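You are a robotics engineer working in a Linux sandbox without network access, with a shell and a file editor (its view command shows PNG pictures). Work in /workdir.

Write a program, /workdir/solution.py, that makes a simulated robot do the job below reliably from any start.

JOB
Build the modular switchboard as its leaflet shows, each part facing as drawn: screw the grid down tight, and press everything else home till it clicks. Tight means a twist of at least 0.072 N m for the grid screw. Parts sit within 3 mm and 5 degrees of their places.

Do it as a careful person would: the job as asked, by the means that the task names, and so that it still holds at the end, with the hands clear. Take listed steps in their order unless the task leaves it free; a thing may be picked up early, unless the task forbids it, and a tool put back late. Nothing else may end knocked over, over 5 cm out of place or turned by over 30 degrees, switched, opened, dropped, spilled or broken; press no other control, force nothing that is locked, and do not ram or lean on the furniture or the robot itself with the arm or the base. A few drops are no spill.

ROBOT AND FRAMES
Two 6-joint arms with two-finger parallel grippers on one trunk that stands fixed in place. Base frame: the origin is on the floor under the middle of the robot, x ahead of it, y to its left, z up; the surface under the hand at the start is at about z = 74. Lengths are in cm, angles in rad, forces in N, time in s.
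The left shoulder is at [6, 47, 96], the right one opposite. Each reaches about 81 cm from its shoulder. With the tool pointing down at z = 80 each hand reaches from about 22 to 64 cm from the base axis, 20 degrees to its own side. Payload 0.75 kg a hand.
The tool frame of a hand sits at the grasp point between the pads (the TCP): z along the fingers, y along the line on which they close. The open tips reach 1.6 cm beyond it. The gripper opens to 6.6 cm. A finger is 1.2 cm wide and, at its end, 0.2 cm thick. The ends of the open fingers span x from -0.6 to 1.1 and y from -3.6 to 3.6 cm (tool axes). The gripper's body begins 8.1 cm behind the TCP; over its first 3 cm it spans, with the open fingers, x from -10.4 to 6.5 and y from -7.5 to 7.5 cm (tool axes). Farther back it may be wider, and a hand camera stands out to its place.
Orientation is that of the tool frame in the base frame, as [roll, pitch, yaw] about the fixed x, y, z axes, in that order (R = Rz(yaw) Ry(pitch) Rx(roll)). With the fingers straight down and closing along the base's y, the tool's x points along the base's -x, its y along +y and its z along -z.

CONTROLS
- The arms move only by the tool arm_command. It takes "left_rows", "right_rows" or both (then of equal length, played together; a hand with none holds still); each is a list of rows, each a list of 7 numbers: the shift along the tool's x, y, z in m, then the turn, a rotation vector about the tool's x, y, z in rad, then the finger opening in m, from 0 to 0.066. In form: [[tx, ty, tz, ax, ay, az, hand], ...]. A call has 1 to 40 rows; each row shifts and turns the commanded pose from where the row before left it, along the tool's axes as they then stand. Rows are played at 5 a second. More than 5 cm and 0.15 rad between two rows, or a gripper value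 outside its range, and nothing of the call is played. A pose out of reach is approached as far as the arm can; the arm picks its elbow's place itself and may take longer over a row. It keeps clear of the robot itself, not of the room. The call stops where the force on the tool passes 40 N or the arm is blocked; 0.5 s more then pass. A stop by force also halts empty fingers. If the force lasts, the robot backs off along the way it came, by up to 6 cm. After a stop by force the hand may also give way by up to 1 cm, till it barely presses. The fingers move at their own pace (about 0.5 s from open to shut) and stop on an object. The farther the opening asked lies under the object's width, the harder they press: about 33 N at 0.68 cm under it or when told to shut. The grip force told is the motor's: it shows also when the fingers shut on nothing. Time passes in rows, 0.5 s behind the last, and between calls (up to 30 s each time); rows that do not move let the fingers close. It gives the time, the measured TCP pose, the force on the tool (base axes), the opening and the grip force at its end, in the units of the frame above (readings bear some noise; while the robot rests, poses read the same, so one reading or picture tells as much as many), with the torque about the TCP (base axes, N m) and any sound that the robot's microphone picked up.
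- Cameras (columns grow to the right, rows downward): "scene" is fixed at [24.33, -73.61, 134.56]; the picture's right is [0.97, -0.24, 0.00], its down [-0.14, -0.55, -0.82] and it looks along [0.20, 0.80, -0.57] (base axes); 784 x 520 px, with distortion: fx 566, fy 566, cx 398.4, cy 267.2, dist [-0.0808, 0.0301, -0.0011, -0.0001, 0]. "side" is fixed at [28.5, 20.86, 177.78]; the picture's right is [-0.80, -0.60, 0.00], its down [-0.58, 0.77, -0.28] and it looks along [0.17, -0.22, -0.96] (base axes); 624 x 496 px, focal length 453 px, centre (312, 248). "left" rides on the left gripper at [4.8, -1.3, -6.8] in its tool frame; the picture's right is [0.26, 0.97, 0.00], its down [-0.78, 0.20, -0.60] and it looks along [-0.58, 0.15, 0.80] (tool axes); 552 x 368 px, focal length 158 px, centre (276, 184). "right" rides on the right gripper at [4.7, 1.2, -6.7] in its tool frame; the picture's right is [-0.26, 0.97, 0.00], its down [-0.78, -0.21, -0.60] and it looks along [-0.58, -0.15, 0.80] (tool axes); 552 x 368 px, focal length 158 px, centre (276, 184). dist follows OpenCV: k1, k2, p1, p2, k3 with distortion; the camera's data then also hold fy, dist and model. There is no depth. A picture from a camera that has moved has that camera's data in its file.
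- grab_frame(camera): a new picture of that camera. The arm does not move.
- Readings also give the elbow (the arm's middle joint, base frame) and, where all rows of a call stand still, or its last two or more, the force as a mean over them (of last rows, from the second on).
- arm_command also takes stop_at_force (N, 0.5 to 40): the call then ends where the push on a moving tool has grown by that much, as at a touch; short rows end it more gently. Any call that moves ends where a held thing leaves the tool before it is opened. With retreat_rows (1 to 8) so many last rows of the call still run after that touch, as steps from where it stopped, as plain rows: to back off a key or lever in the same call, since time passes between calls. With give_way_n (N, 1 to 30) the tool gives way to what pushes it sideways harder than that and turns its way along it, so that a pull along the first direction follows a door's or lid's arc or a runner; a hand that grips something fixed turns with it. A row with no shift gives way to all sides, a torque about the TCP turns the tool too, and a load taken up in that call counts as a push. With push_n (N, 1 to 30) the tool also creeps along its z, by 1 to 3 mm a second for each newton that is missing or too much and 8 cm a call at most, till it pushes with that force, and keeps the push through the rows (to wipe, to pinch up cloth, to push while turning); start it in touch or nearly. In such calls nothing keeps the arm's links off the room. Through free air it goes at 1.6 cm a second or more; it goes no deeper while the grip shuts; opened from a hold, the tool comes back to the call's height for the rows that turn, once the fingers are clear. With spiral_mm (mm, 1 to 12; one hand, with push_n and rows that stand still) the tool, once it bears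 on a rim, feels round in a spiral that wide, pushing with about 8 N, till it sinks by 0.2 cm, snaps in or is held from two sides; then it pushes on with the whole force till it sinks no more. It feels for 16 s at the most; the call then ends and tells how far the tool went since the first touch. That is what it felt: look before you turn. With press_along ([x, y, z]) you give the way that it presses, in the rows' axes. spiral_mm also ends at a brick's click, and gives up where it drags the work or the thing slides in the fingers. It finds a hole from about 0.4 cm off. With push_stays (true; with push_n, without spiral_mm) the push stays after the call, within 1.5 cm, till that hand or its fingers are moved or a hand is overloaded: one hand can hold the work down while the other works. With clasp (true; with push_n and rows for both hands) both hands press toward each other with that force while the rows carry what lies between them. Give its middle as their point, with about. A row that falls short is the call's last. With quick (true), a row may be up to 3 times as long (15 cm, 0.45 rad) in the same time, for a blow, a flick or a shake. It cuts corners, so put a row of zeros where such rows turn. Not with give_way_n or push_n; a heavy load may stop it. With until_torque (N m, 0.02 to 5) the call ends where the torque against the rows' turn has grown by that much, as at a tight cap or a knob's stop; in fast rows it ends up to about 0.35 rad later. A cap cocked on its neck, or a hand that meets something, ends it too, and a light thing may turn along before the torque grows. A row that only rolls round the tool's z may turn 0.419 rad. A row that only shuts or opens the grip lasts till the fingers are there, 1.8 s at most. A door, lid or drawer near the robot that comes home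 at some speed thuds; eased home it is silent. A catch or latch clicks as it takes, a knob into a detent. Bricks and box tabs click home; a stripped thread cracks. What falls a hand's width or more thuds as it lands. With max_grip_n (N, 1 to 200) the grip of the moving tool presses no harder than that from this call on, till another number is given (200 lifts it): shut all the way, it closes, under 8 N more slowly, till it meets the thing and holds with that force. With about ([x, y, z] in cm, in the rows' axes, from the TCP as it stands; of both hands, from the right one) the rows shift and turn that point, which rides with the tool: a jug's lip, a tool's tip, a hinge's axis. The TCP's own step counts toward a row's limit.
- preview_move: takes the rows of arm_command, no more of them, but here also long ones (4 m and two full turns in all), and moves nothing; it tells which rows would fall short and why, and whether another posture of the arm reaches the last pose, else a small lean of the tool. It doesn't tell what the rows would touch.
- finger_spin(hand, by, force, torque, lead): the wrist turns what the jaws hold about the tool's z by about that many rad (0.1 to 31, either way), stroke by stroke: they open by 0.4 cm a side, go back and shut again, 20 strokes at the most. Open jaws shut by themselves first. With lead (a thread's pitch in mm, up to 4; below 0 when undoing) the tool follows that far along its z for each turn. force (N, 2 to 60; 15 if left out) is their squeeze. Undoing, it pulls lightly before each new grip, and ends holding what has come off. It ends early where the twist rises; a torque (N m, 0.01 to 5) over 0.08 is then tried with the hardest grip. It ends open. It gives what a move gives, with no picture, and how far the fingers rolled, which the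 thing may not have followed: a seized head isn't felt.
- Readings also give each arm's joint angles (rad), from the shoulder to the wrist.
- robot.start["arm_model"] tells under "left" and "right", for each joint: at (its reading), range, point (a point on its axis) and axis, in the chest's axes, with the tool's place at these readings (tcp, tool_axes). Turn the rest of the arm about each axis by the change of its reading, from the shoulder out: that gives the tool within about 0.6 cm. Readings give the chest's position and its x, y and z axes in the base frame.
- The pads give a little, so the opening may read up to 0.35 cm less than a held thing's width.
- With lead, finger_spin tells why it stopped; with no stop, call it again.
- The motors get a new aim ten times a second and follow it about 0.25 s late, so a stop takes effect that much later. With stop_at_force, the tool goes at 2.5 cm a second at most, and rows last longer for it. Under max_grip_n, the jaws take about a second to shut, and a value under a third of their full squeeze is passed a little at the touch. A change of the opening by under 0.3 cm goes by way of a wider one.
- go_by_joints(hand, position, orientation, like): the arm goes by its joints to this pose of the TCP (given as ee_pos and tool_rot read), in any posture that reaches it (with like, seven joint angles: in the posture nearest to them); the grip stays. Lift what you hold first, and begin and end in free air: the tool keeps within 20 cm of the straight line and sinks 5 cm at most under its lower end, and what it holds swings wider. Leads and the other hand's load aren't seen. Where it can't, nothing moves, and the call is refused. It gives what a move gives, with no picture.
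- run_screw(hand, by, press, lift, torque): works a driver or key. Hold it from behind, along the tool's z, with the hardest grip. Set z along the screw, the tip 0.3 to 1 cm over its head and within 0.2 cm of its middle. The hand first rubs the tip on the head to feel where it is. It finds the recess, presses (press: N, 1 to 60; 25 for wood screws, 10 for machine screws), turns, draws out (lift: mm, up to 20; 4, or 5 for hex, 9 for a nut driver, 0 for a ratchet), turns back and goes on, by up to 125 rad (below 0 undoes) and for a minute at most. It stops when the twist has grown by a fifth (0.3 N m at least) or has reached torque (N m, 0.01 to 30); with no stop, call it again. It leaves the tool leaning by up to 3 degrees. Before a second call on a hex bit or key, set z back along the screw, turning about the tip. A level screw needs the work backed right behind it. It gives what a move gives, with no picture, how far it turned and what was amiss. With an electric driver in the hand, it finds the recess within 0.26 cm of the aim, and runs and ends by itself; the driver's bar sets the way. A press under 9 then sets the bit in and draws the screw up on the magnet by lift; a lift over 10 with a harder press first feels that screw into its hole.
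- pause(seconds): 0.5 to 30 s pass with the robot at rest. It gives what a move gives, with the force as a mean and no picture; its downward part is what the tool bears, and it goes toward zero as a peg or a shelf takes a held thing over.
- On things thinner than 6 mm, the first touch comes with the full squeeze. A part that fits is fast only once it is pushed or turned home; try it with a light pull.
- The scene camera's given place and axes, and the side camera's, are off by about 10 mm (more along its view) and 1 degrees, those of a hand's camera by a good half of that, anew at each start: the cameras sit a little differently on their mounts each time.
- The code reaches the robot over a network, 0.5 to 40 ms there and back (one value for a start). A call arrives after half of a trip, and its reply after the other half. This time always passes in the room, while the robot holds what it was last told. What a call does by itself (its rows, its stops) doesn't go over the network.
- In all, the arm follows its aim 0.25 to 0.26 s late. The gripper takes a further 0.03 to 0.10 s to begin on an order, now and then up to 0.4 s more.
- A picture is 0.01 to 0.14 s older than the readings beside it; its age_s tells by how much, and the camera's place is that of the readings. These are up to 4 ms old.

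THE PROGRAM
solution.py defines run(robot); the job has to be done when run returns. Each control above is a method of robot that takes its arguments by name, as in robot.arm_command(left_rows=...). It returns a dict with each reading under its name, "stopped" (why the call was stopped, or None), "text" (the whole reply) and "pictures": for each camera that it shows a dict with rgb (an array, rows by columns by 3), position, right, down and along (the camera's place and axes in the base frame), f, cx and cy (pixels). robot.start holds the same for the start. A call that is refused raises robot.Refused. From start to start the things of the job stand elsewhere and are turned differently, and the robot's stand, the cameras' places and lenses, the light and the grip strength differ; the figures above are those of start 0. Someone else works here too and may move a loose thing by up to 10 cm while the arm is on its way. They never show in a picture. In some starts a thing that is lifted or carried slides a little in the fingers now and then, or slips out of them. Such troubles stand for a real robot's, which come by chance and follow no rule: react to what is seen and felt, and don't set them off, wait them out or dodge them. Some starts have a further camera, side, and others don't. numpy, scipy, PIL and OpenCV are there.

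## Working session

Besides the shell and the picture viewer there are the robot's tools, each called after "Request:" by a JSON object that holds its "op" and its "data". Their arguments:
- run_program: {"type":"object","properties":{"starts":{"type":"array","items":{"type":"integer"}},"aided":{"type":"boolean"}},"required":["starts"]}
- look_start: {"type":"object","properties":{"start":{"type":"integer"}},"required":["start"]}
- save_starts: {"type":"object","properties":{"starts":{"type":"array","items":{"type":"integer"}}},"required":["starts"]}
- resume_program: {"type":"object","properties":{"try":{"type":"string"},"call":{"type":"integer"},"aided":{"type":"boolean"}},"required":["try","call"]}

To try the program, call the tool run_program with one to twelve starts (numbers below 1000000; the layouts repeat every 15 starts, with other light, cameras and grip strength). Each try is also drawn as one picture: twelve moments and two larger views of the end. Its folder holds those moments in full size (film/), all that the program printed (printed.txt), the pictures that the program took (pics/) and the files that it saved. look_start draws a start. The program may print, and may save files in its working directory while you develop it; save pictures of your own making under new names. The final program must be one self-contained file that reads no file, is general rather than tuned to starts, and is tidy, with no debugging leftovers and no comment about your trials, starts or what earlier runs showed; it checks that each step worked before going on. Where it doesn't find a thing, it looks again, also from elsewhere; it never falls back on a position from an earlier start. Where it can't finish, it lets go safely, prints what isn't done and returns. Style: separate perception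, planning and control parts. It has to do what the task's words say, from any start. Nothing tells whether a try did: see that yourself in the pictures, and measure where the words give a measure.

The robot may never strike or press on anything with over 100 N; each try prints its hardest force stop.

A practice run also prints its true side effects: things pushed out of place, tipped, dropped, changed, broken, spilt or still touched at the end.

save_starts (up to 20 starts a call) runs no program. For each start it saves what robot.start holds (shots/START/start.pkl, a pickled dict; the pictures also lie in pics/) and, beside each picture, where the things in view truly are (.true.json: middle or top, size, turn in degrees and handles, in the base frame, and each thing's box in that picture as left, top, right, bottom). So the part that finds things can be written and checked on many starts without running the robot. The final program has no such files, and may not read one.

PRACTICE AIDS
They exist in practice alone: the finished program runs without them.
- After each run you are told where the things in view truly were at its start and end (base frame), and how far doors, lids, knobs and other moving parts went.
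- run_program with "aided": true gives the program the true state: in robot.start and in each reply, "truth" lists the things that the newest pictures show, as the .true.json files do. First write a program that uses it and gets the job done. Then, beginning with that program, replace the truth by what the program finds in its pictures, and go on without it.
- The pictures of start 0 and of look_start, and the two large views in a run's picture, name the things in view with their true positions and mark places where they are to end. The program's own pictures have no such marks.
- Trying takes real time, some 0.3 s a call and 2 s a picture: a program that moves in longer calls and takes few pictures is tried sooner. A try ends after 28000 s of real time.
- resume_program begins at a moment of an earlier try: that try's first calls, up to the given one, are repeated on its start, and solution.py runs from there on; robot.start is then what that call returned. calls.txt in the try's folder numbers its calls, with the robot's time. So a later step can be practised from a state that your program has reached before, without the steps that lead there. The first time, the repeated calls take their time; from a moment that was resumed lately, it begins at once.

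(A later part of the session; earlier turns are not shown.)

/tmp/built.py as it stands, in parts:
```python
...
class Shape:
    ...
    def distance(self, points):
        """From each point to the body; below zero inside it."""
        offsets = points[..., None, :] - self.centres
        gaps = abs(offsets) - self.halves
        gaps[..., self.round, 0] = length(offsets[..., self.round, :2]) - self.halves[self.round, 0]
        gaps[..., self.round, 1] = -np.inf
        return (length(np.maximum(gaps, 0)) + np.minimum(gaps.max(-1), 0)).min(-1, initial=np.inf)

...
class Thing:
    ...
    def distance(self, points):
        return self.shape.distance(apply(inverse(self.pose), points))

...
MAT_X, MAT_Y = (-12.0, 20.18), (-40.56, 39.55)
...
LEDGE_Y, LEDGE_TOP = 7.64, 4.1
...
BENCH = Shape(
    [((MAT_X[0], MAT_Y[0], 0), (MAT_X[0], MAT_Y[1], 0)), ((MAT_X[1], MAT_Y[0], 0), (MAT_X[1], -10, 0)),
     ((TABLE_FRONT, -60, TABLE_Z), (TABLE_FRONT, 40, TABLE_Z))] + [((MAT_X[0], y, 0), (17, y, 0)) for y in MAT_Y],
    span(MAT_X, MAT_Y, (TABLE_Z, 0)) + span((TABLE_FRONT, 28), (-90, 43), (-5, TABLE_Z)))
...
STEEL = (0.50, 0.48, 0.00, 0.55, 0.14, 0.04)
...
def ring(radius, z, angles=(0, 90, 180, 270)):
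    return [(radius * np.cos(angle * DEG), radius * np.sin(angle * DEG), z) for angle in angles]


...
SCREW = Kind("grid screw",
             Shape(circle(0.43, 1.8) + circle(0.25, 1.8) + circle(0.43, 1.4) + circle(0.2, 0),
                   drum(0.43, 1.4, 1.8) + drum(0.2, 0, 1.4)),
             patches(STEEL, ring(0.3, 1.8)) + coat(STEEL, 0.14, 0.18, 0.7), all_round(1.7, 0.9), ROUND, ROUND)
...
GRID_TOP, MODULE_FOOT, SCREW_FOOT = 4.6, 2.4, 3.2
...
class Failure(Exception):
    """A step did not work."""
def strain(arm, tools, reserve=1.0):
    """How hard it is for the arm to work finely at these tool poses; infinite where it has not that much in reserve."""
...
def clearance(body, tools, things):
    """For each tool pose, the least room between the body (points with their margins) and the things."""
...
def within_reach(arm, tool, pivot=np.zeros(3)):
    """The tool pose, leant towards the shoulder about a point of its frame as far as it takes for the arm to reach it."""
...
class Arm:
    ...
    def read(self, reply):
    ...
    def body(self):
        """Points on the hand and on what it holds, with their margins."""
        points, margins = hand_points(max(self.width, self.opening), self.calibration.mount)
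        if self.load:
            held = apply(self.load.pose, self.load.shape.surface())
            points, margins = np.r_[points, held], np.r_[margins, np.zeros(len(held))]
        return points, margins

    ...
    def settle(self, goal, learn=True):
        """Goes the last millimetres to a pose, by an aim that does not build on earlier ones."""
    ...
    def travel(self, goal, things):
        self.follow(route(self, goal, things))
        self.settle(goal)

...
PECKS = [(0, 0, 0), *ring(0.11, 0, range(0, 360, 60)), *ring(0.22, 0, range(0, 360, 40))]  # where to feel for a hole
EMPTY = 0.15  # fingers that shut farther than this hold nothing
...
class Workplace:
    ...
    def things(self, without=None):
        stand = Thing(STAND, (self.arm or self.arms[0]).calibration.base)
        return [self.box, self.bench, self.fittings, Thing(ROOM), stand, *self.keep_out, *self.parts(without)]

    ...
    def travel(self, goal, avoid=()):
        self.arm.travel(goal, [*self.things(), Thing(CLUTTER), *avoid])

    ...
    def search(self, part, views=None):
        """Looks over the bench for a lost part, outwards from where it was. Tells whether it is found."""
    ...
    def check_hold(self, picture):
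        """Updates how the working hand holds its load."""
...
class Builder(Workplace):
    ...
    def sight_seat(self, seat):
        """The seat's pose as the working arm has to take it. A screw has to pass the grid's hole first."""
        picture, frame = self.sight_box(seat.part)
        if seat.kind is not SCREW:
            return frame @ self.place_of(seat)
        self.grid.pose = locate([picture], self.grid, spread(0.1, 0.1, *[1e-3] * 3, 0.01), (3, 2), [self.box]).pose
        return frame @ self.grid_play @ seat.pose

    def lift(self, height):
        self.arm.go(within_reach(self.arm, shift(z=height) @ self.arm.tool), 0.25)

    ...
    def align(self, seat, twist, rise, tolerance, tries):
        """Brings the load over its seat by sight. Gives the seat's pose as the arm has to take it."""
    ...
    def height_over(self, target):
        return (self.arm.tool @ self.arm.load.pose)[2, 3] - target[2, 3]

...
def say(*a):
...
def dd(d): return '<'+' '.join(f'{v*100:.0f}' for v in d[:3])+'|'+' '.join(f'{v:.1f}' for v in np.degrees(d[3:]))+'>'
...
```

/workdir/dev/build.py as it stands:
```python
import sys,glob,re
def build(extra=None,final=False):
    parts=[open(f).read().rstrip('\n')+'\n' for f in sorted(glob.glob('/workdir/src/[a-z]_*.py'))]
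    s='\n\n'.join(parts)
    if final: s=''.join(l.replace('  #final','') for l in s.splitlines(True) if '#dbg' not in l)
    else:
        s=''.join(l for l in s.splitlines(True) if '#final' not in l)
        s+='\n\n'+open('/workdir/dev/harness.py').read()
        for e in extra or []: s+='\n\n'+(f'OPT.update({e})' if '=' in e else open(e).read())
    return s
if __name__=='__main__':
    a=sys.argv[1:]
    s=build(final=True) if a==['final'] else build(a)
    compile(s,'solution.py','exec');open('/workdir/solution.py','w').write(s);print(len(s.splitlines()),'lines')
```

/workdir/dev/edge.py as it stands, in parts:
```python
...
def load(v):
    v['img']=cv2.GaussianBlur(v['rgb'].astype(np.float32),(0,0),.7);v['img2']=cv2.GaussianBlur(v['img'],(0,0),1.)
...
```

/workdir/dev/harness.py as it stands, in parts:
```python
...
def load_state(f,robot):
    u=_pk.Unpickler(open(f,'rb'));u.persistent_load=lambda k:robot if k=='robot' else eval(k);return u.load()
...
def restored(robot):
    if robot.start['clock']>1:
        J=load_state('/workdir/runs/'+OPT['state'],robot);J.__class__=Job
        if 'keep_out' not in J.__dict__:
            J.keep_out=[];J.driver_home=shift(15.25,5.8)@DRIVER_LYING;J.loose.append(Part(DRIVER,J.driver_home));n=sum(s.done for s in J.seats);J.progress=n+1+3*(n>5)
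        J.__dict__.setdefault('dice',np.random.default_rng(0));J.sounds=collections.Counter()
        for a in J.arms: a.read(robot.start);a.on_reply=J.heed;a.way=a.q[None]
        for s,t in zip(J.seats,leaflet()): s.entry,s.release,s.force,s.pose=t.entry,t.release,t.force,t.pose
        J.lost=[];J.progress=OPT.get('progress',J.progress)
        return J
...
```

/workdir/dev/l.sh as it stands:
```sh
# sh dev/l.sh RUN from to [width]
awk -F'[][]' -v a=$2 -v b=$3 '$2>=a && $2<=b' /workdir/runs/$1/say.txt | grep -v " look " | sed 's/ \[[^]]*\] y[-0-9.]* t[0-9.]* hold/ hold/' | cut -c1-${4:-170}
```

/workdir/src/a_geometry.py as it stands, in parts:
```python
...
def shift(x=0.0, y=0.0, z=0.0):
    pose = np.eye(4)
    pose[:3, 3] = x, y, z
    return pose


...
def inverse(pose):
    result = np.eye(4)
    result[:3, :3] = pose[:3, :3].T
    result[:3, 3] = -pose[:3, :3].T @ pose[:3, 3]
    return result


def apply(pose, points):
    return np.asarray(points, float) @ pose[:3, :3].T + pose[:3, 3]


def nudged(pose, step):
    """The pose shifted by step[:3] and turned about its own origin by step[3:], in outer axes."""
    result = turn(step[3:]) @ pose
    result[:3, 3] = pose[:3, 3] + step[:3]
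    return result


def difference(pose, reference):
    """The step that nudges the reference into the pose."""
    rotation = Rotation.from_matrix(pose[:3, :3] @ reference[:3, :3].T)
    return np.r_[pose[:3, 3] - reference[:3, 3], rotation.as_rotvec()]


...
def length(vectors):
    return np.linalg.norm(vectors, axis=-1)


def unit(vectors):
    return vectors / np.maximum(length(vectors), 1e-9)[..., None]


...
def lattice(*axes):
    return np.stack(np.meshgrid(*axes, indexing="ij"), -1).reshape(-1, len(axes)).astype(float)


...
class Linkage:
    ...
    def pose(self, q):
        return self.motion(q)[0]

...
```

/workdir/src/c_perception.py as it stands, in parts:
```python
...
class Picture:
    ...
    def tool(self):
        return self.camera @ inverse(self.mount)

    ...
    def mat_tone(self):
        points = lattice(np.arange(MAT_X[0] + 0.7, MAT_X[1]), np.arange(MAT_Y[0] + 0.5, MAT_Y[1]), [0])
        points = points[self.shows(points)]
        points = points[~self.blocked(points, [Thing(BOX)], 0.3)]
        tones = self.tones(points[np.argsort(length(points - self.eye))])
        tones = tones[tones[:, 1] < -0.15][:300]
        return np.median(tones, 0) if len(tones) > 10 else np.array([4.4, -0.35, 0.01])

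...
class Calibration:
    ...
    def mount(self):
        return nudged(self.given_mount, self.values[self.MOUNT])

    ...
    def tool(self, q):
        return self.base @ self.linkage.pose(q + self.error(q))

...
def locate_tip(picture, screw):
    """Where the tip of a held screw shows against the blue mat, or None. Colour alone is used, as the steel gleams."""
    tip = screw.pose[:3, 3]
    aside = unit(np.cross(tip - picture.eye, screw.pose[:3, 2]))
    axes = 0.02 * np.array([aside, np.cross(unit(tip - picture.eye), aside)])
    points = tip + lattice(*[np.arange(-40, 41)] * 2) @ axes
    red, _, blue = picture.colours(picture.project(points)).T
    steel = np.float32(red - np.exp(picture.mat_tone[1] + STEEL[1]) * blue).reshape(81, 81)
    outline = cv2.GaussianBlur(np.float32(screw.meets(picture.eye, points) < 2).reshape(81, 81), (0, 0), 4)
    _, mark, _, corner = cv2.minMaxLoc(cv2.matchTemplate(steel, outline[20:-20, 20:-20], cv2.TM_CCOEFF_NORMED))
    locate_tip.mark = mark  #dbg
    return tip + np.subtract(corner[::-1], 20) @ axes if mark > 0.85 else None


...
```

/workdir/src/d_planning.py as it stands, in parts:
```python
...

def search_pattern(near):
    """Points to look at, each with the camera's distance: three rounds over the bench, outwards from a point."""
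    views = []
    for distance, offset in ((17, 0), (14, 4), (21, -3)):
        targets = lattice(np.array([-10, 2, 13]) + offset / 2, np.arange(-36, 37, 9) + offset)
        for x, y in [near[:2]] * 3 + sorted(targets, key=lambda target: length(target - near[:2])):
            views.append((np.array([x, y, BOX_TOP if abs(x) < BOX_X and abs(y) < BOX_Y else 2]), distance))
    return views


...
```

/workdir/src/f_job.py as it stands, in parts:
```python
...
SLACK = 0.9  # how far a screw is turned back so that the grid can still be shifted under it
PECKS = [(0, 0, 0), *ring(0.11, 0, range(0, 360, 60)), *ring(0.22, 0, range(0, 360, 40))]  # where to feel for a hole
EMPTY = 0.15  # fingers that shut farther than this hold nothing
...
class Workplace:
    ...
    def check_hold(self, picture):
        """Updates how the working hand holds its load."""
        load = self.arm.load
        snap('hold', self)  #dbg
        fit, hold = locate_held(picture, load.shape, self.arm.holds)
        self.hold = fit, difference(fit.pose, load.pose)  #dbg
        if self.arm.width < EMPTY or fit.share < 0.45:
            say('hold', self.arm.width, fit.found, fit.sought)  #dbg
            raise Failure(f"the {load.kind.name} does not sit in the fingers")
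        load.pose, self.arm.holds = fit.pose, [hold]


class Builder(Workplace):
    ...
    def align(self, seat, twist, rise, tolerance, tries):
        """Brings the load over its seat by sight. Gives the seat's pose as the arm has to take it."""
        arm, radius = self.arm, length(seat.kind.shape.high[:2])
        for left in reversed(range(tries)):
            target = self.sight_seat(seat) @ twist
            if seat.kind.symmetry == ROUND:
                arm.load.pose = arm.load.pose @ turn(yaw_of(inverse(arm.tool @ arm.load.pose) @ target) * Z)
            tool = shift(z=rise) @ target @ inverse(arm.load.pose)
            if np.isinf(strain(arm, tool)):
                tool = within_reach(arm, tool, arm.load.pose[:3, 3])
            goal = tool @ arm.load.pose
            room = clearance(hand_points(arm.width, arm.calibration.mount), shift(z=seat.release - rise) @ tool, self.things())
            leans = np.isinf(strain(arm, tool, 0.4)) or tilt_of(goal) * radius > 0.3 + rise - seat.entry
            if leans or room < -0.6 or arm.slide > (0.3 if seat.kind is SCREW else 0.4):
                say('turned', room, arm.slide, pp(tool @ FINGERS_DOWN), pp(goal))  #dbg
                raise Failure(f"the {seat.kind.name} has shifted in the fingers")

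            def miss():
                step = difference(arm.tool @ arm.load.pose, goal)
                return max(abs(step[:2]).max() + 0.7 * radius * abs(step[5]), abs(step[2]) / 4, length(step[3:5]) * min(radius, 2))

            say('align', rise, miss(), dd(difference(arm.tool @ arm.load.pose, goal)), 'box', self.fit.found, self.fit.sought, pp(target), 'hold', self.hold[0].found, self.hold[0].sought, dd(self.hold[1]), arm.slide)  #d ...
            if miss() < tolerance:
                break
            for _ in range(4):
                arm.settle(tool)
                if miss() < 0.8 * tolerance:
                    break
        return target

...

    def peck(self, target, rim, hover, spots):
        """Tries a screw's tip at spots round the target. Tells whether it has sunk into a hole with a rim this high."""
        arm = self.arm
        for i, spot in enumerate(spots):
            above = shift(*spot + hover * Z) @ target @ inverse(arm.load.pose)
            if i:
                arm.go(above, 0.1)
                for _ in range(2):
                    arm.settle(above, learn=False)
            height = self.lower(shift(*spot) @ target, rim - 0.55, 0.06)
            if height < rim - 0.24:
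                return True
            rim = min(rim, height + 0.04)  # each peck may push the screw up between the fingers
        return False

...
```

View /workdir/v/a.png

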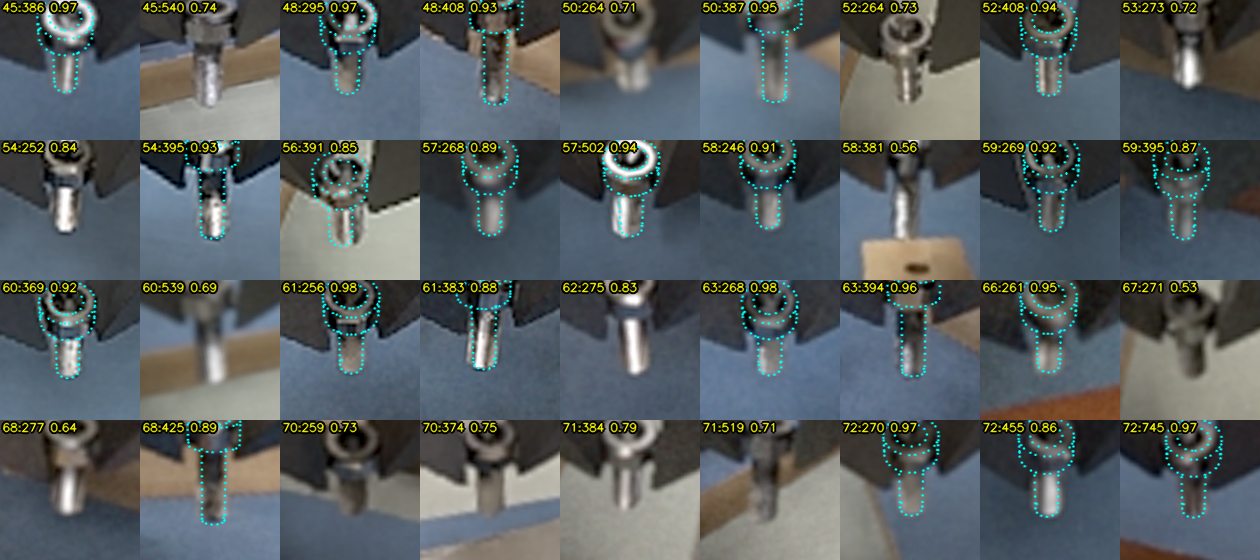

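```bash
cd /workdir && cat > /tmp/a.py <<'E'
from dev.ed import sub
sub('c','''    steel = np.float32(red - np.exp(picture.mat_tone[1] + STEEL[1]) * blue).reshape(81, 81)
''','''    steel = np.float32(np.minimum(red - np.exp(picture.mat_tone[1] + STEEL[1]) * blue, 0)).reshape(81, 81)
''')
sub('c','if mark > 0.85 else None','if mark > 0.8 else None')
sub('d','''def search_pattern(near):''','''def plan_backdrop(arm, tool, things):
    """The tool pose, shifted no farther than it takes for the camera to see the load against the bare mat."""
    shifts = lattice(np.arange(-14, 9, 1.5), np.arange(-21, 22, 1.5), [0, 2, 4])
    tools = np.array([shift(*step) @ tool for step in shifts[np.argsort(length(shifts))]])
    tips, ray = (tools @ arm.load.pose)[:, :3, 3], tool[:3, :3] @ (arm.load.pose - arm.calibration.mount)[:3, 3]
    behind = tips - np.linspace(0.3, 1, 8)[:, None, None] * tips[:, 2:] * ray / ray[2]
    room = np.min([thing.distance(behind) for thing in things if thing.shape is not BENCH], (0, 1))
    room = np.minimum(room, np.minimum(behind[-1, :, 0] - MAT_X[0], MAT_Y[1] - abs(behind[-1, :, 1])))
    tools = tools[(room > 1.3) & (strain(arm, tools) < strain(arm, tool) + 3)][:150]
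    return next((free for free in tools if clearance(arm.body(), free[None], things) > 1.5), tool)


def search_pattern(near):''')
sub('f','''    def peck(self, target, rim, hover, spots):
...
    def insert(self''','''    def sight_tip(self, tool):
        """Looks at the held screw against the mat, near this tool pose, and so finds which way it leans in the fingers."""
        arm, screw = self.arm, self.arm.load
        self.travel(plan_backdrop(arm, tool, self.things()))
        picture = arm.picture()
        self.check_hold(picture)
        tip = locate_tip(picture, Thing(screw.shape, picture.tool @ screw.pose))
        if tip is not None:
            tip, head = apply(inverse(picture.tool), tip), apply(screw.pose, SCREW.shape.high * Z) * [1, 0, 1]
            say('tip', locate_tip.mark, tip - screw.pose[:3, 3], tip - arm.purchase[:3, 3], arm.tool[:3, 3] - tool[:3, 3])  #dbg
            screw.pose = nudged(screw.pose, np.r_[tip - screw.pose[:3, 3], np.cross(screw.pose[:3, 2], unit(head - tip))])

    def dab(self, target, heights):
        """Aims the load at one height after the other till it lags behind. Gives the height that it has got to."""
        arm = self.arm
        for height in heights:
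            arm.settle(shift(z=height) @ target @ inverse(arm.load.pose), learn=False)
            say('dab', height, dd(difference(arm.tool @ arm.load.pose, target)))  #dbg
            if self.height_over(target) > height + 0.24:
                break
        return self.height_over(target)

    def gauge(self, seat, target):
        """Touches the grid beside its hole with the screw, which tells how far from the camera the tip is."""
        arm = self.arm
        self.dab(shift(0.8) @ target, seat.entry + np.r_[0.7, np.arange(0.3, -0.8, -0.15)])
        excess = self.height_over(self.sight_seat(seat)) - seat.entry
        ray = arm.load.pose[:3, 3] - arm.calibration.mount[:3, 3]
        arm.load.pose = shift(*-excess * ray / (arm.tool[2, :3] @ ray)) @ arm.load.pose
        say('gauge', excess)  #dbg
        arm.settle(shift(z=0.35) @ arm.tool, learn=False)

    def peck(self, target, rim, hover, spots):
        """Tries a screw's tip at spots round the target. Tells whether it has sunk into a hole with a rim this high."""
        arm = self.arm
        for spot in spots:
            above = shift(*spot + (rim + hover) * Z) @ target
            for _ in range(5):
                if length(difference(arm.tool @ arm.load.pose, above)[:3] * [1, 1, 0.3]) > 0.05:
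                    arm.settle(above @ inverse(arm.load.pose))
            say('above', spot[:2] + np.zeros(2), dd(difference(arm.tool @ arm.load.pose, above)))  #dbg
            if self.dab(shift(*spot) @ target, rim - np.array([0.05, 0.22, 0.36])) < rim - 0.18:
                return True
        return False

    def plant(self, seat, goal):
        """Feels a screw through the grid's hole and into the mouth of the box's thread."""
        arm, ledge = self.arm, LEDGE_TOP - SCREW_FOOT
        for spots in (PECKS[:5], PECKS[:8], PECKS, PECKS, PECKS):
            clear = within_reach(arm, shift(z=seat.entry + 2) @ goal @ inverse(arm.purchase))
            self.sight_tip(clear)
            self.travel(clear)
            self.gauge(seat, self.align(seat, shift(), seat.entry + 0.9, 0.15, 2))
            target = self.align(seat, shift(), seat.entry + 0.3, 0.1, 2)
            if self.peck(target, seat.entry, 0.2, spots) and self.peck(inverse(self.grid_play) @ target, ledge, 0.15, PECKS[:8]):
                return
            self.lift(1.2)
        raise Failure("the screw does not go into its hole")

    def insert(self''')
sub('f','''PECKS = [(0, 0, 0), *ring(0.11, 0, range(0, 360, 60)), *ring(0.22, 0, range(0, 360, 40))]  # where to feel for a hole''',
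'''PECKS = ring(0, 0)[:2] + ring(0.1, 0, (0, 120, 240, 60, 180, 300)) + ring(0.2, 0, range(0, 360, 45))  # where to feel for a hole''')
sub('f','''arm.slide > (0.3 if seat.kind is SCREW else 0.4):''','''arm.slide > 0.42:''')
E
python3 - < /tmp/a.py; python3 dev/build.py;  python3 -m dev.t32; grep -h "SEAT [345] " runs/064_start{72,66,70,71}/say.txt; grep -n "def nudged" -A8 src/a_geometry.py
```

```text
3121 lines
[219] SEAT 3 fit the module grid call 218 t 343.6
[257] SEAT 4 fit the grid screw call 256 t 390.3
[941] SEAT 5 fit the grid screw call 941 t 1225.8
[215] SEAT 3 fit the module grid call 214 t 317.0
[248] SEAT 4 fit the grid screw call 247 t 355.8
[203] SEAT 3 fit the module grid call 202 t 291.6
[246] SEAT 4 fit the grid screw call 245 t 336.8
[363] SEAT 5 fit the grid screw call 363 t 500.3
[345] SEAT 3 fit the module grid call 344 t 545.0
[373] SEAT 4 fit the grid screw call 372 t 579.3
[507] SEAT 5 fit the grid screw call 507 t 756.7
49:def nudged(pose, step):
50-    """The pose shifted by step[:3] and turned about its own origin by step[3:], in outer axes."""
51-    result = turn(step[3:]) @ pose
52-    result[:3, 3] = pose[:3, 3] + step[:3]
53-    return result
54-
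55-
56-def difference(pose, reference):
57-    """The step that nudges the reference into the pose."""
```

```bash
cd /workdir && python3 - <<'E'
s=open('dev/harness.py').read()
s=s.replace("""        J=load_state('/workdir/runs/'+OPT['state'],robot);J.__class__=Job
""","""        def far(f):
            J=load_state(f,robot);q=[a.q for a in J.arms]
            for a in J.arms: a.read(robot.start)
            return length(np.ravel(q)-np.ravel([a.q for a in J.arms]))
        f=min(sum((_glob.glob('/workdir/runs/'+g) for g in OPT['state'].split()),[]),key=far);say('from',f,far(f))
        J=load_state(f,robot);J.__class__=Job
""")
open('dev/harness.py','w').write(s)
E
python3 dev/build.py "state='064_*/state[45].pkl'" until=6 fails=1
```

```text
3133 lines
```

Request:
{"op": "resume_program", "data": {"try": "064_start72", "call": 256, "aided": true}}

```text
start 72: the program ran to its end; ended at 413 s after 13 calls; force stops 0; side effects: grid screw is still touched; picture: runs/065_start72/film.png
truly, at the start (base frame, cm): grey module grid middle [36.2, 39.0, 77.6], turned -90.0 degrees; blue neutral bar middle [52.2, -8.5, 75.9], turned -90.0 degrees; green earth bar middle [57.2, -8.5, 75.9], turned -90.0 degrees; grid screw middle [47.1, -9.9, 76.1], turned 86.0 degrees; grid screw middle [38.6, -28.3, 76.1], turned 46.0 degrees; amber indicator module middle [39.2, -22.6, 76.9], turned 93.0 degrees; white rocker switch middle [26.4, 5.7, 75.7], turned -9.0 degrees; white rocker switch middle [40.0, -17.4, 76.9], turned -90.0 degrees; white rocker switch middle [30.9, -22.8, 76.9], turned -63.0 degrees; fan regulator middle [48.5, -19.7, 77.4], turned -122.0 degrees; red power switch middle [32.5, -17.4, 76.9], turned -90.0 degrees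; socket module middle [32.0, -10.4, 76.9], turned 53.0 degrees; cream blank module middle [28.6, -3.5, 76.9], turned 44.0 degrees; white rocker switch middle [40.2, -9.4, 76.9], turned -89.0 degrees; grey bell push middle [43.7, -5.0, 76.9], turned 71.0 degrees; white cover plate middle [51.8, 39.0, 77.7], turned -90.0 degrees
truly, at the end (base frame, cm): grey module grid middle [40.4, 12.0, 79.5], turned -90.0 degrees; blue neutral bar middle [43.3, 12.1, 76.5], turned -90.0 degrees; green earth bar middle [37.3, 12.1, 76.5], turned -90.0 degrees; grid screw middle [47.1, -9.9, 76.1], turned 86.0 degrees; grid screw middle [38.7, -28.3, 77.8], turned 46.0 degrees; amber indicator module middle [39.2, -22.6, 76.9], turned 93.0 degrees; white rocker switch middle [26.4, 5.7, 75.7], turned -9.0 degrees; white rocker switch middle [40.0, -17.4, 76.9], turned -90.0 degrees; white rocker switch middle [30.9, -22.8, 76.9], turned -63.0 degrees; fan regulator middle [48.5, -19.7, 77.4], turned -122.0 degrees; red power switch middle [32.5, -17.4, 76.9], turned -90.0 degrees; socket module middle [32.0, -10.4, 76.9], turned 53.0 degrees; cream blank module middle [28.6, -3.5, 76.9], turned 44.0 degrees; white rocker switch middle [40.2, -9.4, 76.9], turned -89.0 degrees; grey bell push middle [43.7, -5.0, 76.9], turned 71.0 degrees; white cover plate middle [51.8, 39.0, 77.7], turned -90.0 degrees
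 self.take(part, carry)
    ~~~~~~~~~^^^^^^^^^^^^^
  File "solution.py", line 3117, in _take_and_drop
    _take(J,part,carry);OPT.setdefault('dice',np.random.default_rng(int(abs(J.arms[0].robot.start['pictures']['scene']['position'][0])*1000)+OPT.get('seed',0)))
                                                                            ~~~~~~~~~~~~~~~~~~~~~~~~~~~~~~~~~^^^^^^^^^
KeyError: 'scene'
```

```bash
cd /workdir; r=$(ls runs | tail -1); grep -E "from|tip|dab|gauge|above|FAIL|Error|SEAT|pull" runs/$r/say.txt | sed 's/|[^>]*>/>/' | cut -c1-90 | tr '\n' ' ' | cut -c1-4500
```

```text
[0] from /workdir/runs/064_start72/state4.pkl 0.0 [0] SEAT 4 fit the grid screw call 0 t 390.3 [13] Traceback (most recent call last): File "solution.py", line 3123, in run try: globals 
```

```bash
cd /workdir && sed -i "s/int(abs(J.arms\[0\].robot.start\['pictures'\]\['scene'\]\['position'\]\[0\])\*1000)/int(abs(J.arms[0].robot.start['left_ee_pos'][0])*1000)/" dev/harness.py && python3 dev/build.py "state='064_*/state[45].pkl'" until=6 fails=1; cat > dev/p.sh <<'E'
r=${1:-$(ls /workdir/runs | tail -1)}; grep -E "tip|dab|gauge|above|FAIL|Error|SEAT|pull" /workdir/runs/$r/say.txt | sed 's/|[^>]*>/>/; s/^\[[0-9]*\] dab//; s/^\[[0-9]*\] above \[[^]]*\]/ ^/' | cut -c1-90 | tr '\n' ' ' | cut -c1-${2:-3500}; echo
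E
```

```text
3133 lines
```

Request:
{"op": "resume_program", "data": {"try": "064_start72", "call": 256, "aided": true}}

```text
start 72: the program ran to its end; ended at 835 s after 314 calls; force stops 0; side effects: none; picture: runs/066_start72/film.png
truly, at the start (base frame, cm): grey module grid middle [36.2, 39.0, 77.6], turned -90.0 degrees; blue neutral bar middle [52.2, -8.5, 75.9], turned -90.0 degrees; green earth bar middle [57.2, -8.5, 75.9], turned -90.0 degrees; grid screw middle [47.1, -9.9, 76.1], turned 86.0 degrees; grid screw middle [38.6, -28.3, 76.1], turned 46.0 degrees; amber indicator module middle [39.2, -22.6, 76.9], turned 93.0 degrees; white rocker switch middle [26.4, 5.7, 75.7], turned -9.0 degrees; white rocker switch middle [40.0, -17.4, 76.9], turned -90.0 degrees; white rocker switch middle [30.9, -22.8, 76.9], turned -63.0 degrees; fan regulator middle [48.5, -19.7, 77.4], turned -122.0 degrees; red power switch middle [32.5, -17.4, 76.9], turned -90.0 degrees; socket module middle [32.0, -10.4, 76.9], turned 53.0 degrees; cream blank module middle [28.6, -3.5, 76.9], turned 44.0 degrees; white rocker switch middle [40.2, -9.4, 76.9], turned -89.0 degrees; grey bell push middle [43.7, -5.0, 76.9], turned 71.0 degrees; white cover plate middle [51.8, 39.0, 77.7], turned -90.0 degrees
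truly, at the end (base frame, cm): grey module grid middle [40.2, 12.1, 79.5], turned -90.0 degrees; blue neutral bar middle [43.1, 12.1, 76.5], turned -90.0 degrees; green earth bar middle [37.1, 12.1, 76.5], turned -90.0 degrees; grid screw middle [40.1, 21.1, 79.3], turned 138.0 degrees; amber indicator module middle [39.2, -22.6, 76.9], turned 93.0 degrees; white rocker switch middle [26.4, 5.7, 75.7], turned -9.0 degrees; white rocker switch middle [40.0, -17.4, 76.9], turned -90.0 degrees; white rocker switch middle [30.9, -22.8, 76.9], turned -63.0 degrees; fan regulator middle [48.5, -19.7, 77.4], turned -122.0 degrees; red power switch middle [32.5, -17.4, 76.9], turned -90.0 degrees; socket module middle [32.0, -10.4, 76.9], turned 53.0 degrees; cream blank module middle [28.6, -3.5, 76.9], turned 44.0 degrees; white rocker switch middle [40.2, -9.4, 76.9], turned -89.0 degrees; grey bell push middle [43.7, -5.0, 76.9], turned 71.0 degrees; white cover plate middle [51.8, 39.0, 77.7], turned -90.0 degrees; black regulator knob middle [55.7, -24.5, 75.9], turned 90.0 degrees
```

```bash
cd /workdir; sh dev/p.sh
```

```text
[0] SEAT 4 fit the grid screw call 0 t 390.3 [16] FAILURE the grid screw does not sit in the fingers  2.1 <-2 -0 219>  1.7 <5 -6 181>  1.55 <13 2 157>  1.4 <8 5 149>  1.25 <12 -1 148>  1.1 <18 -8 149> [54] gauge 0.08  ^ <-3 1 -5>  1.35 <3 -8 148>  1.18 <12 -15 139>  1.04 <-0 16 104>  ^ <-2 -3 -4>  0.85 <0 -2 86>  0.68 <5 1 85>  0.54 <-6 -1 48> [98] pull <-6 9 -63> 0.68 [2.6 -3.2 -6.9] [(128.0, 80.0)] [172] SEAT 5 fit the grid screw call 172 t 629.6 [188] tip 0.9 [-0.02 -0.02 -0. ] [-0.06 0.05 -0.04] [-0.64 2.94 -0.08]  2.1 <-1 2 202>  1.7 <3 -6 167>  1.55 <-5 7 151>  1.4 <10 -6 142>  1.25 <14 -7 141>  1.1 <18 -7 140> [200] gauge 0.0  ^ <3 2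 1>  1.35 <9 8 138>  1.18 <13 1 119>  1.04 <2 7 104>  ^ <7 3 0>  0.85 <9 -3 95>  0.68 <4 -2 73>  0.54 <8 -4 65> [242] pull <-9 -14 -47> 0.8 [ 3.3 -3.3 -11.4] [(-86.0, 80.3), (-20.0, 79.4)] [314] SEAT 6 centre the grid call 314 t 834.7 
```

```bash
cd /workdir && sh dev/l.sh 066_start72 10 50 140 | grep -v dab; tail -1 runs/066_start72/say.txt; python3 -m dev.t30 066_72:13,16,39,42 2>&1 | tail -1
```

```text
[10] at <6 2 5|-0.1 -0.1 0.2> [-0.8 1. -3.1]
[13] held 33 45 <4 -14 4|5.0 -0.2 -0.0> w 0.8
[16] hold 0.8 17 45
[16] FAILURE the grid screw does not sit in the fingers
[24] set down <2 7 3|0.1 0.0 0.1> [-4.5 -7.6 4.8]
[26] PLAN grid screw [-6.1 -17. 0. ] y0.0 t0.0 left 3.25 True tool [-6.02 -17.05 2.88] y-30.0 t12.0 [0.05 -9.08 6.53] y-60.0 t12.0
[31] confirm grid screw 0.74 <4 37 0|0.0 0.0 -0.0> 0.0
[34] confirm grid screw 0.77 <9 -12 -0|-0.0 0.0 0.0> 0.0
[36] at <-6 -13 -1|-0.2 0.1 0.2> [0.2 -0.6 1. ]
[39] held 41 45 <-3 9 -3|-2.7 0.1 0.0> w 0.78
[45] align 2.3 0.43 <-15 -12 174|-0.4 -0.4 -0.0> box 312 338 hold 40 45 <-1 -7 1|2.0 -0.3 -0.0> -0.17
[47] align 2.3 0.13 <-13 -4 6|-0.1 -0.0 -0.0> box 296 328 hold 40 45 <-1 -7 1|2.0 -0.3 -0.0> -0.17
[314] END clock 834.7 real 471.26 cpu 27.01 MB 149
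```

View /workdir/v/a.png

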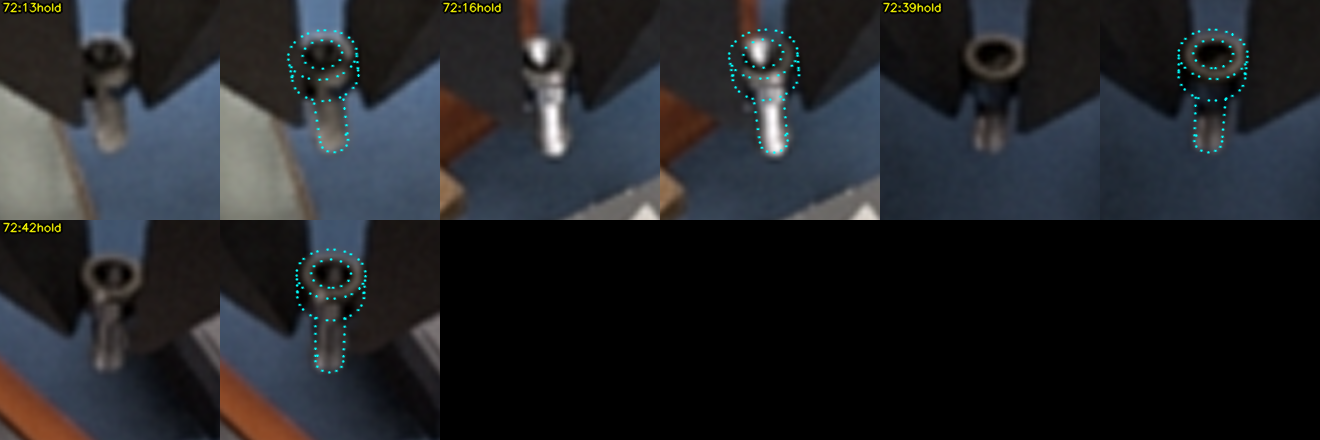

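```bash
cd /workdir && cat > /tmp/a.py <<'E'
from dev.ed import sub
sub('c','if mark > 0.8 else None','if mark > 0.72 else None')
sub('d','''    behind = tips - np.linspace(0.3, 1, 8)[:, None, None] * tips[:, 2:] * ray / ray[2]
...
    return next(''','''    shares = np.linspace(0.4, 1, 7)[:, None]
    behind = tips - shares[..., None] * tips[:, 2:] * ray / ray[2]
    room = np.min([thing.distance(behind) / shares for thing in things if thing.shape is not BENCH], (0, 1))
    room = np.minimum(room, np.minimum(behind[-1, :, 0] - MAT_X[0], MAT_Y[1] - abs(behind[-1, :, 1])))
    tools = tools[(room > 2.2) & (strain(arm, tools) < strain(arm, tool) + 3)][:150]
    return next(''')
sub('f','''        if self.arm.width < EMPTY or fit.share < 0.45:
...
class Builder''','''        if self.arm.width > EMPTY and fit.share > 0.45:
            load.pose, self.arm.holds = fit.pose, [hold]
        elif load.kind is not SCREW or abs(self.arm.width - 0.8) > 0.1:  # glare may blot out a screw that is well held
            say('hold', self.arm.width, fit.found, fit.sought)  #dbg
            raise Failure(f"the {load.kind.name} does not sit in the fingers")


class Builder''')
sub('f','''        if tip is not None:
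''','''        if tip is None: say('no tip', locate_tip.mark)  #dbg
        if tip is not None:
''')
E
python3 - < /tmp/a.py; cat > dev/m.py <<'E'
import re,glob,sys
for d in sorted(sum((glob.glob(f'runs/{a}*') for a in sys.argv[2:]),[])):
    L=open(d+'/say.txt').read().split('\n');o=None
    for l in L:
        if re.search(' SEAT | END ',l):
            if o and re.search(sys.argv[1],' '.join(o)): print(' '.join(o)[:330])
            m=re.search(r'SEAT (\d+) fit the (\w+)',l);o=[d.split('start')[1],l.split()[0],m[1],m[2]] if m and int(m[1]) not in (4,5) else None
        elif o is None: pass
        elif 'PLAN' in l:
            m=re.search(r'(left|right) ([\d.]+) (True|\[)',l);t=re.findall(r'y([-\d.]+) t([\d.]+)',l)[-1];o.append(f'({m[1][0]}{float(m[2]):.0f}'+(f' y{float(t[0]):.0f} t{float(t[1]):.0f})' if m[3]=='True' else 'R)'))
        elif m:=re.search(r'\] (lower|push|press|spiral|offset|dab).*<(\S+) (\S+) (\S+)\|(\S+) (\S+)',l): o.append(m[1][:2]+(m[4] if m[1]!='offset' else f'<{m[4]}|{m[5]},{m[6]}>'))
        elif 'heard' in l: o.append('*'+l.split('heard:')[1].strip()[:12])
        elif 'FAILURE' in l: o.append('F:'+l[-18:].replace(' ','_'))
E
python3 -m dev.m 'amber|cream|F:|sp\d|pop' 064 057 | grep -vE "\] [123] "
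```

```text
45 [1000] 9 amber (r5R) (r12R) (l6 y-90 t30) lo156 lo69 pu67 pu52 of<51|0.6,-0.0> pr14 of<53|0.0,-0.9> *snap pr-33 of<7|0.1,1.4>
45 [1090] 10 white (r11R) (l6 y-90 t30) F:hite_rocker_switch (l6 y-90 t30) lo155 lo30 *snap pu0 of<-1|-0.2,0.3>
45 [1248] 12 white (r14R) F:s_not_where_it_was (r14R) (l8 y-90 t42) lo147 lo24 *snap pu12 of<1|-0.5,0.1>
45 [1446] 16 cream (r4 y90 t24) lo152 lo72 pu63 pu47 of<53|-0.4,0.1> pr24 of<45|1.5,0.1> *snap pr-18 of<-2|1.7,0.2>
45 [1577] 19 cover (l10 y-90 t36) lo86 lo90 of<71|3.4,-0.3> pr1 of<63|2.8,0.1> pr8 of<64|2.7,-0.0> pr5 of<64|2.9,0.1> pr-12 of<65|3.0,0.1> F:t_sit_in_its_place (l14 y-90 t42) lo96 lo92 of<34|-0.0,1.7> of<29|0.3,1.3> pr73 of<82|-0.0,-3.0> F:t_sit_in_its_place
50 [704] 9 amber (r7R) (l2 y0 t6) lo153 lo60 pu58 pu48 of<49|0.3,0.1> pr11 of<46|1.0,0.5> *snap pr-27 of<2|1.2,0.5>
50 [785] 10 white (l0 y-90 t0) F:ted_in_the_fingers (l0 y-90 t0) lo210 lo151 lo115 *snap pu-9 of<-4|-0.4,0.1>
50 [853] 11 white (r6 y90 t36) lo139 lo12 *snap pu1 *pop of<-6|0.1,0.1> *snap pr-14 of<-7|-0.4,-0.0>
50 [1054] 16 cream (r2 y90 t18) lo149 lo72 pu67 pu47 of<51|0.1,0.0> pr15 of<33|-0.0,0.2> *snap pr-16 of<-8|0.0,0.2>
50 [1170] 19 cover (l5 y90 t0) *thud stopped F:stopped_on_its_way F:nowhere_to_be_seen F:nowhere_to_be_seen F:nowhere_to_be_seen F:nowhere_to_be_seen
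52 [706] 9 amber (l3 y-90 t18) lo158 lo56 pu55 *snap pu0 of<3|0.4,0.3>
52 [980] 16 cream (r6R) (l0 y-90 t0) lo153 lo57 pu56 pu30 of<27|-0.0,0.2> pr28 of<29|0.3,0.4> *snap pr-5 of<6|0.4,0.5>
52 [1051] 17 white (r6 y90 t36) F:ted_in_the_fingers (l0 y-90 t0) lo150 lo2 *snap pu-9 of<-8|0.9,0.1>
52 [1117] 18 grey (r5 y90 t30) F:ise_than_it_seemed (r7 y90 t24) lo152 lo33 pu-4 of<5|0.3,0.2> *snap pr-12 of<3|-0.1,-0.1>
52 [1205] 20 regulator (r7 y60 t42) lo71 lo82 sp0 lo16 pu2 *snap pu1 of<-5|0.2,-0.1>
54 [710] 9 amber (r5R) (l0 y90 t0) lo155 lo66 pu64 pu55 of<50|0.2,0.1> pr15 of<42|0.2,0.3> *snap pr-9 of<10|0.4,0.3>
54 [832] 11 white (r6 y90 t36) F:s_not_where_it_was (r5R) (l0 y-90 t0) lo156 lo18 *snap pu8 of<-6|0.8,0.1>
54 [1019] 15 socket (r4 y90 t24) F:ted_in_the_fingers (l2 y90 t18) lo139 lo11 *snap pu-0 of<-4|0.0,-0.1>
54 [1095] 16 cream (r2 y90 t18) lo160 lo123 pu122 pu48 of<55|0.2,0.2> pr24 of<34|-0.1,0.2> pr13 of<7|0.5,0.2> *snap pr4 of<-4|0.3,0.3>
54 [1276] 20 regulator (r3 y60 t18) lo60 *pop lo55 *snap pu-27 pr4 pr2 pr-2 *snap pr8 *pop, pop, po pr-5 pr-19 pr-17 pr-3 pr-2 *snap pr1 pr-4 pr-16 of<0|0.0,0.0> F:t_sit_in_its_place F:nowhere_to_be_seen F:nowhere_to_be_seen
57 [993] 9 amber (r7R) (l1 y90 t0) lo153 lo55 pu53 pu45 of<41|-0.2,0.0> pr10 of<32|0.1,0.1> *snap pr-23 of<-9|-0.1,0.2>
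57 [1094] 11 white (l5 y-90 t30) F:ise_than_it_seemed (l5 y-90 t30) lo155 lo18 *snap pu-6 of<-1|-0.7,-0.1>
57 [1278] 16 cream (l0 y-90 t0) F:ted_in_the_fingers (l0 y-90 t0) lo163 lo53 pu53 pu24 of<13|-0.8,0.3> pr29 of<20|0.3,0.1> *snap pr6 of<-6|0.0,0.2>
57 [1446] 19 cover (l5 y90 t0) lo65 of<16|-0.1,0.4> of<16|-0.1,0.4> *snap, pop, p pr-2 of<-0|0.0,0.5> pr4 of<0|-0.0,0.5> pr8 pr8 pr12 *snap pr-22 *pop pr-2 pr3 *snap pr3 *snap pr-19 *pop pr-15 pr-4 pr-14 *snap pr-7 pr-22 of<-1|0.6,-0.5>
57 [1620] 20 regulator (r4 y60 t30) lo74 lo72 *snap, pop st sp-25 lo21 *snap pr-6 of<-9|0.5,-0.1>
59 [944] 9 amber (r8R) (l3 y-90 t18) lo160 lo73 pu71 pu49 of<43|0.2,0.4> pr17 of<34|0.3,0.3> pr9 of<20|0.4,0.8> *snap pr-5 of<4|0.1,0.1>
59 [1265] 16 cream (r2 y90 t12) lo151 lo67 pu64 pu24 of<12|0.2,0.3> pr29 of<8|-0.4,0.1> *snap pr13 of<5|1.1,0.3>
60 [1186] 10 amber (r14R) (l8 y0 t42) lo214 lo158 lo73 pu71 pu56 of<60|-0.1,-0.5> pr12 of<62|0.5,0.1> pr-2 of<45|0.6,1.2> pr-17 of<24|0.5,1.3> F:t_sit_in_its_place (l4 y0 t24) F:stopped_on_its_way (l3 y0 t24) lo236 lo230 sp208 lo229 sp134 lo80 pu80 pu56 of<47|0.3,-0.6> pr5 of<40|0.3,-0.8> pr-5 *snap of<12|0.5,0.7>
60 [1455] 12 white (r12R) (l7 y-90 t36) F:s_not_where_it_was (r12R) (l7 y-90 t36) lo224 lo221 sp223 lo226 *snap stopped sp5 lo5 of<-1|-0.5,0.0>
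60 [1578] 13 white (r14R) (l8 y-90 t42) lo218 lo218 sp76 lo44 pu42 of<53|-1.1,-0.3> *snap pr-35 of<-3|0.3,-0.0>
60 [1769] 17 cream (r4 y90 t24) lo163 lo68 pu63 pu45 of<42|0.2,0.0> pr24 of<33|0.9,0.7> pr21 of<28|1.0,0.5> *snap pr6 of<5|1.2,0.3>
60 [1925] 20 cover (l10 y-90 t36) lo94 lo91 of<11|0.7,-0.2> of<11|0.6,-0.2> *snap pr15 *pop of<8|-0.3,0.6> *snap, pop, p pr5 of<12|-0.2,0.9> pr10 *pop pr15 pr13 *snap pr-3 *snap pr-9 pr3 pr2 pr-14 pr-21 pr1 pr-8 pr-8 *snap pr-25 of<6|-0.1,0.5>
61 [888] 10 amber (r6 y90 t36) lo158 lo74 pu66 pu49 of<55|-0.8,0.1> pr18 of<43|0.0,0.3> *snap pr-16 of<6|0.3,0.4>
61 [1154] 17 cream (r1 y90 t6) lo155 lo54 pu53 pu23 of<18|0.3,0.2> pr26 of<18|0.6,0.5> *snap pr27 of<6|1.0,0.3>
61 [1348] 21 regulator (r1 y60 t6) lo33 *pop lo0 *snap, snap pu-26 of<-10|-0.3,0.3>
63 [1090] 10 amber (l8 y-0 t42) lo222 lo141 lo133 pu135 pu135 of<-10|0.0,-0.2> pr176 of<77|0.1,-0.3> pr119 of<80|-0.3,-0.2> pr120 of<125|-0.4,-1.0> F:t_sit_in_its_place (l1 y-0 t12) F:s_not_where_it_was (r8R) F:ise_than_it_seemed (r12R) (l4 y-0 t24) lo223 lo225 sp221 lo225 sp223 lo224 sp223 F:t_go_into_its_seat (l1 y-0 t6) lo551
68 [1091] 10 amber (r14R) (l9 y-0 t36) lo172 lo77 pu70 pu56 of<60|0.4,-0.3> pr9 of<57|0.4,0.3> pr11 of<47|0.1,1.3> pr-21 of<11|0.3,1.6>
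68 [1184] 11 white (r17R) (l12 y-90 t48) lo176 lo170 pu173 pu175 of<102|0.2,0.8> pr142 of<-5|-0.1,-0.1> pr177 of<119|-0.2,-0.3> F:t_sit_in_its_place (l6 y-90 t30) F:s_not_where_it_was (r17R) (l12 y-90 t48) *snap lo351 lo355 sp358 lo356 sp358 lo361 sp369 F:t_go_into_its_seat (l5 y-90 t30) lo569 lo565 sp565 lo568 sp569 lo572 sp572
```

```bash
cd /workdir && python3 -m dev.m '(blue|green|module|regulator|cover) ' 064 057 | grep -vE "^(45 \[1577|54 \[1276|57 \[1446|60 \[1925|50 \[1170|52 \[1205|57 \[1620|61 \[1348)" | sed 's/of<\([-0-9]*\)|[^>]*>/of\1/g; s/ y[-0-9]* / /g' | awk '{k=$4; $3="";$4=""; $2=""; a[k]=a[k] " ; " $0} END{for(k in a) print k ":" a[k]}' | tr -s ' ' | cut -c1-1700
```

```text
module: ; 45 (l2 t24) lo15 lo9 of5 ; 48 (l1 t12) lo20 lo6 of6 ; 50 (l0 t0) F:ted_in_the_fingers (l0 t0) lo54 lo28 of3 ; 52 (l0 t0) lo14 lo-1 of5 ; 53 (l2 t24) lo26 lo6 of4 ; 54 (l0 t0) lo11 lo7 of5 ; 56 (l0 t0) lo24 lo8 of2 ; 57 (l0 t0) lo15 lo6 of3 ; 58 (l0 t0) lo19 lo4 of4 ; 59 (l1 t12) lo26 lo10 of4 ; 60 (l2 t24) lo11 lo13 of5 ; 61 (l0 t6) lo15 lo1 of6 ; 62 (l0 t0) lo26 lo5 of5 ; 63 (l1 t12) lo30 lo21 of4 ; 66 (l1 t12) lo4 lo1 of6 ; 67 (l0 t0) lo18 lo5 of6 ; 68 (l2 t24) lo15 lo11 of5 ; 70 (l1 t12) lo7 lo6 of6 ; 71 (l0 t0) lo10 lo3 of4 ; 72 (l0 t0) lo42 lo22 of4
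regulator: ; 59 (r2 t18) lo50 lo49 *snap pu-16 of-9 ; 60 (r4 t24) lo62 lo32 *snap pu-13 of-4
cover: ; 52 (l5 t0) lo65 of20 of13 *snap pr-1 of-1 ; 54 (l5 t0) lo65 of14 of15 *snap pr8 of9 ; 59 (l8 t12) lo73 of21 of18 *snap pr18 of12 ; 61 (l5 t0) lo95 lo67 of17 of15 *snap pr7 of15
green: ; 45 (r9R) (r11 t18) *snap lo0 lo-1 of3 ; 48 (r5R) (r15R) (r3 t12) lo14 lo15 *snap pu1 of4 ; 49 F:_bar_where_it_lies F:_bar_where_it_lies F:_bar_where_it_lies F:_bar_where_it_lies F:_bar_where_it_lies F:_bar_where_it_lies F:_bar_where_it_lies F:_bar_where_it_lies ; 50 (r5 t18) lo79 lo10 *snap lo1 of6 ; 52 (r18R) F:s_not_where_it_was (l10 t18) lo12 lo13 *snap pu2 of3 ; 53 (r7 t18) lo11 lo14 *snap pu0 of6 ; 54 (r6 t18) lo89 lo16 lo15 *snap pu2 of7 ; 56 (r25R) (r9R) (l1 t0) lo8 lo7 *snap pu-13 of5 ; 57 (r16 t18) lo88 lo17 lo19 *snap pu3 *pop of3 *snap pr3 of2 ; 58 (r5 t18) *snap lo8 lo2 of8 ; 59 (r15R) (r3 t12) lo10 lo11 *snap pu-7 of6 ; 60 (r15 t30) lo18 *snap lo14 of2 ; 61 (r6 t12) lo11 lo11 *snap pu-4 of5 ; 62 (r7 t18) lo17 lo13 *snap pu1 of4 ; 63 (r24R) (r3 t12) lo10 lo6 *snap pu-8 of3 ; 64 (r17R) F:he_green_earth_bar (r37R) F:he_green_earth_bar F:_bar_where_it_lies F:_bar_where_it_lies F:_bar_where_it_lies (r19R) F:he_green_earth_bar F:_bar_where_it_lies F:_bar_where_it_lies ; 66 (r6 t12) lo23 lo22 *snap pu-9 of9 ; 67 (r18R) (l2 t0) lo23 lo8 *snap pu-4 of7 ; 68 (r7 t18) lo16 *snap lo0 of3 ; 70 (r6 t12) lo15 lo12 *snap pu-9 of3 ; 71 (r5R) (r10R) F:ise_than_it_seemed (r8R) (r26R) F:sit_in_the_fingers (r20R) (l9 t18) lo15 *snap lo3 of6 ; 72 (r15 t18) lo12 lo15 *snap pu-5 of4 ; 74 (r14 t18) lo45 lo47 pu37 of21 pr1 of3 F:t_sit_in_its_place (l2 t0) F:he_green_earth_bar (l2 t0) F:he_green_earth_bar (l2 t0) F:he_green_earth_bar (l2 t0) F:he_green_earth_bar (l2 t0) F:he_green_earth_bar (l2 t6) F:he_green_earth_bar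 (l2 t0) F:he_green_earth_
blue: ; 45 (r17R) (r6R) (r8R) (r9R) (r22 t36) F:stopped_on_its_way (r5R) (r19 t36) lo27 lo9 *snap pu-3 of2 ; 46 (r4 t12) F:stopped_on_its_way (r4 t12) lo32 lo30 pu28 of44 pr17 of42 pr9 of40 pr19 of36 F:t_sit_in_its_place (l1 t6) lo38 lo37 pu36 of45 pr20 of36 pr26 of35 pr27 of41 F:t_sit_in_its_place (l1 t6) lo40 lo36 pu36 of< ; 48 (l8 t6) lo25 lo22 *snap pu7 of7 ; 49 (r17R) (r13 t18) lo16 lo21 *snap pu0 of9 ; 50 (r9 t24) lo24 lo26 *snap pu10 of12 ; 52 (l16 t36) lo9 lo10 *snap pu-7 of-0 ; 53 (r5R) (r20 t36) lo75 lo76 *snap stopped sp-12 lo-15 of-2 ; 54 (r10 t24) *snap lo7 lo7 of7 ; 56 (r5R) (r6R) (r21R) (l5R) (r9R) (l1 t0) lo16 lo11 *snap pu-8 of4 ; 57 (r12R) (l3 t12) *snap lo8 lo5 of6 ; 58 (r12 t18) *snap lo6 lo6 of7 ; 59 (r6 t18) lo14 lo14 *snap pu3 of8 ; 60 (r17R) (r5R) (r6R) (r6R) (r6R) F:ise_than_it_seemed (r6R) F:ise_than_it_seemed (r6R) (r18 t36) lo70 lo22 lo23 *snap pu-6 of7 ; 61 (r3 t12) lo27 lo25 *snap pu11 of6 ; 62 (r15R) (r8 t24) lo47 lo32 *snap pu1 of6 ; 63 (l8 t6) lo21 *snap lo6 of5 ; 64 (r15R) (r7 t18) lo18 lo18 *snap pu-1 of6 ; 66 (r12 t18) lo24 lo13 *snap pu-5 of10 ; 67 (l16 t36) lo13 lo11 *snap pu-7 of1 ; 68 (r5R) (r21 t36) lo14 lo11 *snap pu-3 of8 ; 70 (r1 t0) lo20 *snap lo9 of1 ; 71 (r25R) (r9R) (l2 t6) lo14 lo11 *snap pu-4 of8 ; 72 (r12R) (l3 t12) lo18 lo16 *snap pu7 of7 ; 74 (r6 t18) lo32 lo23 *snap pu-1 of7
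```

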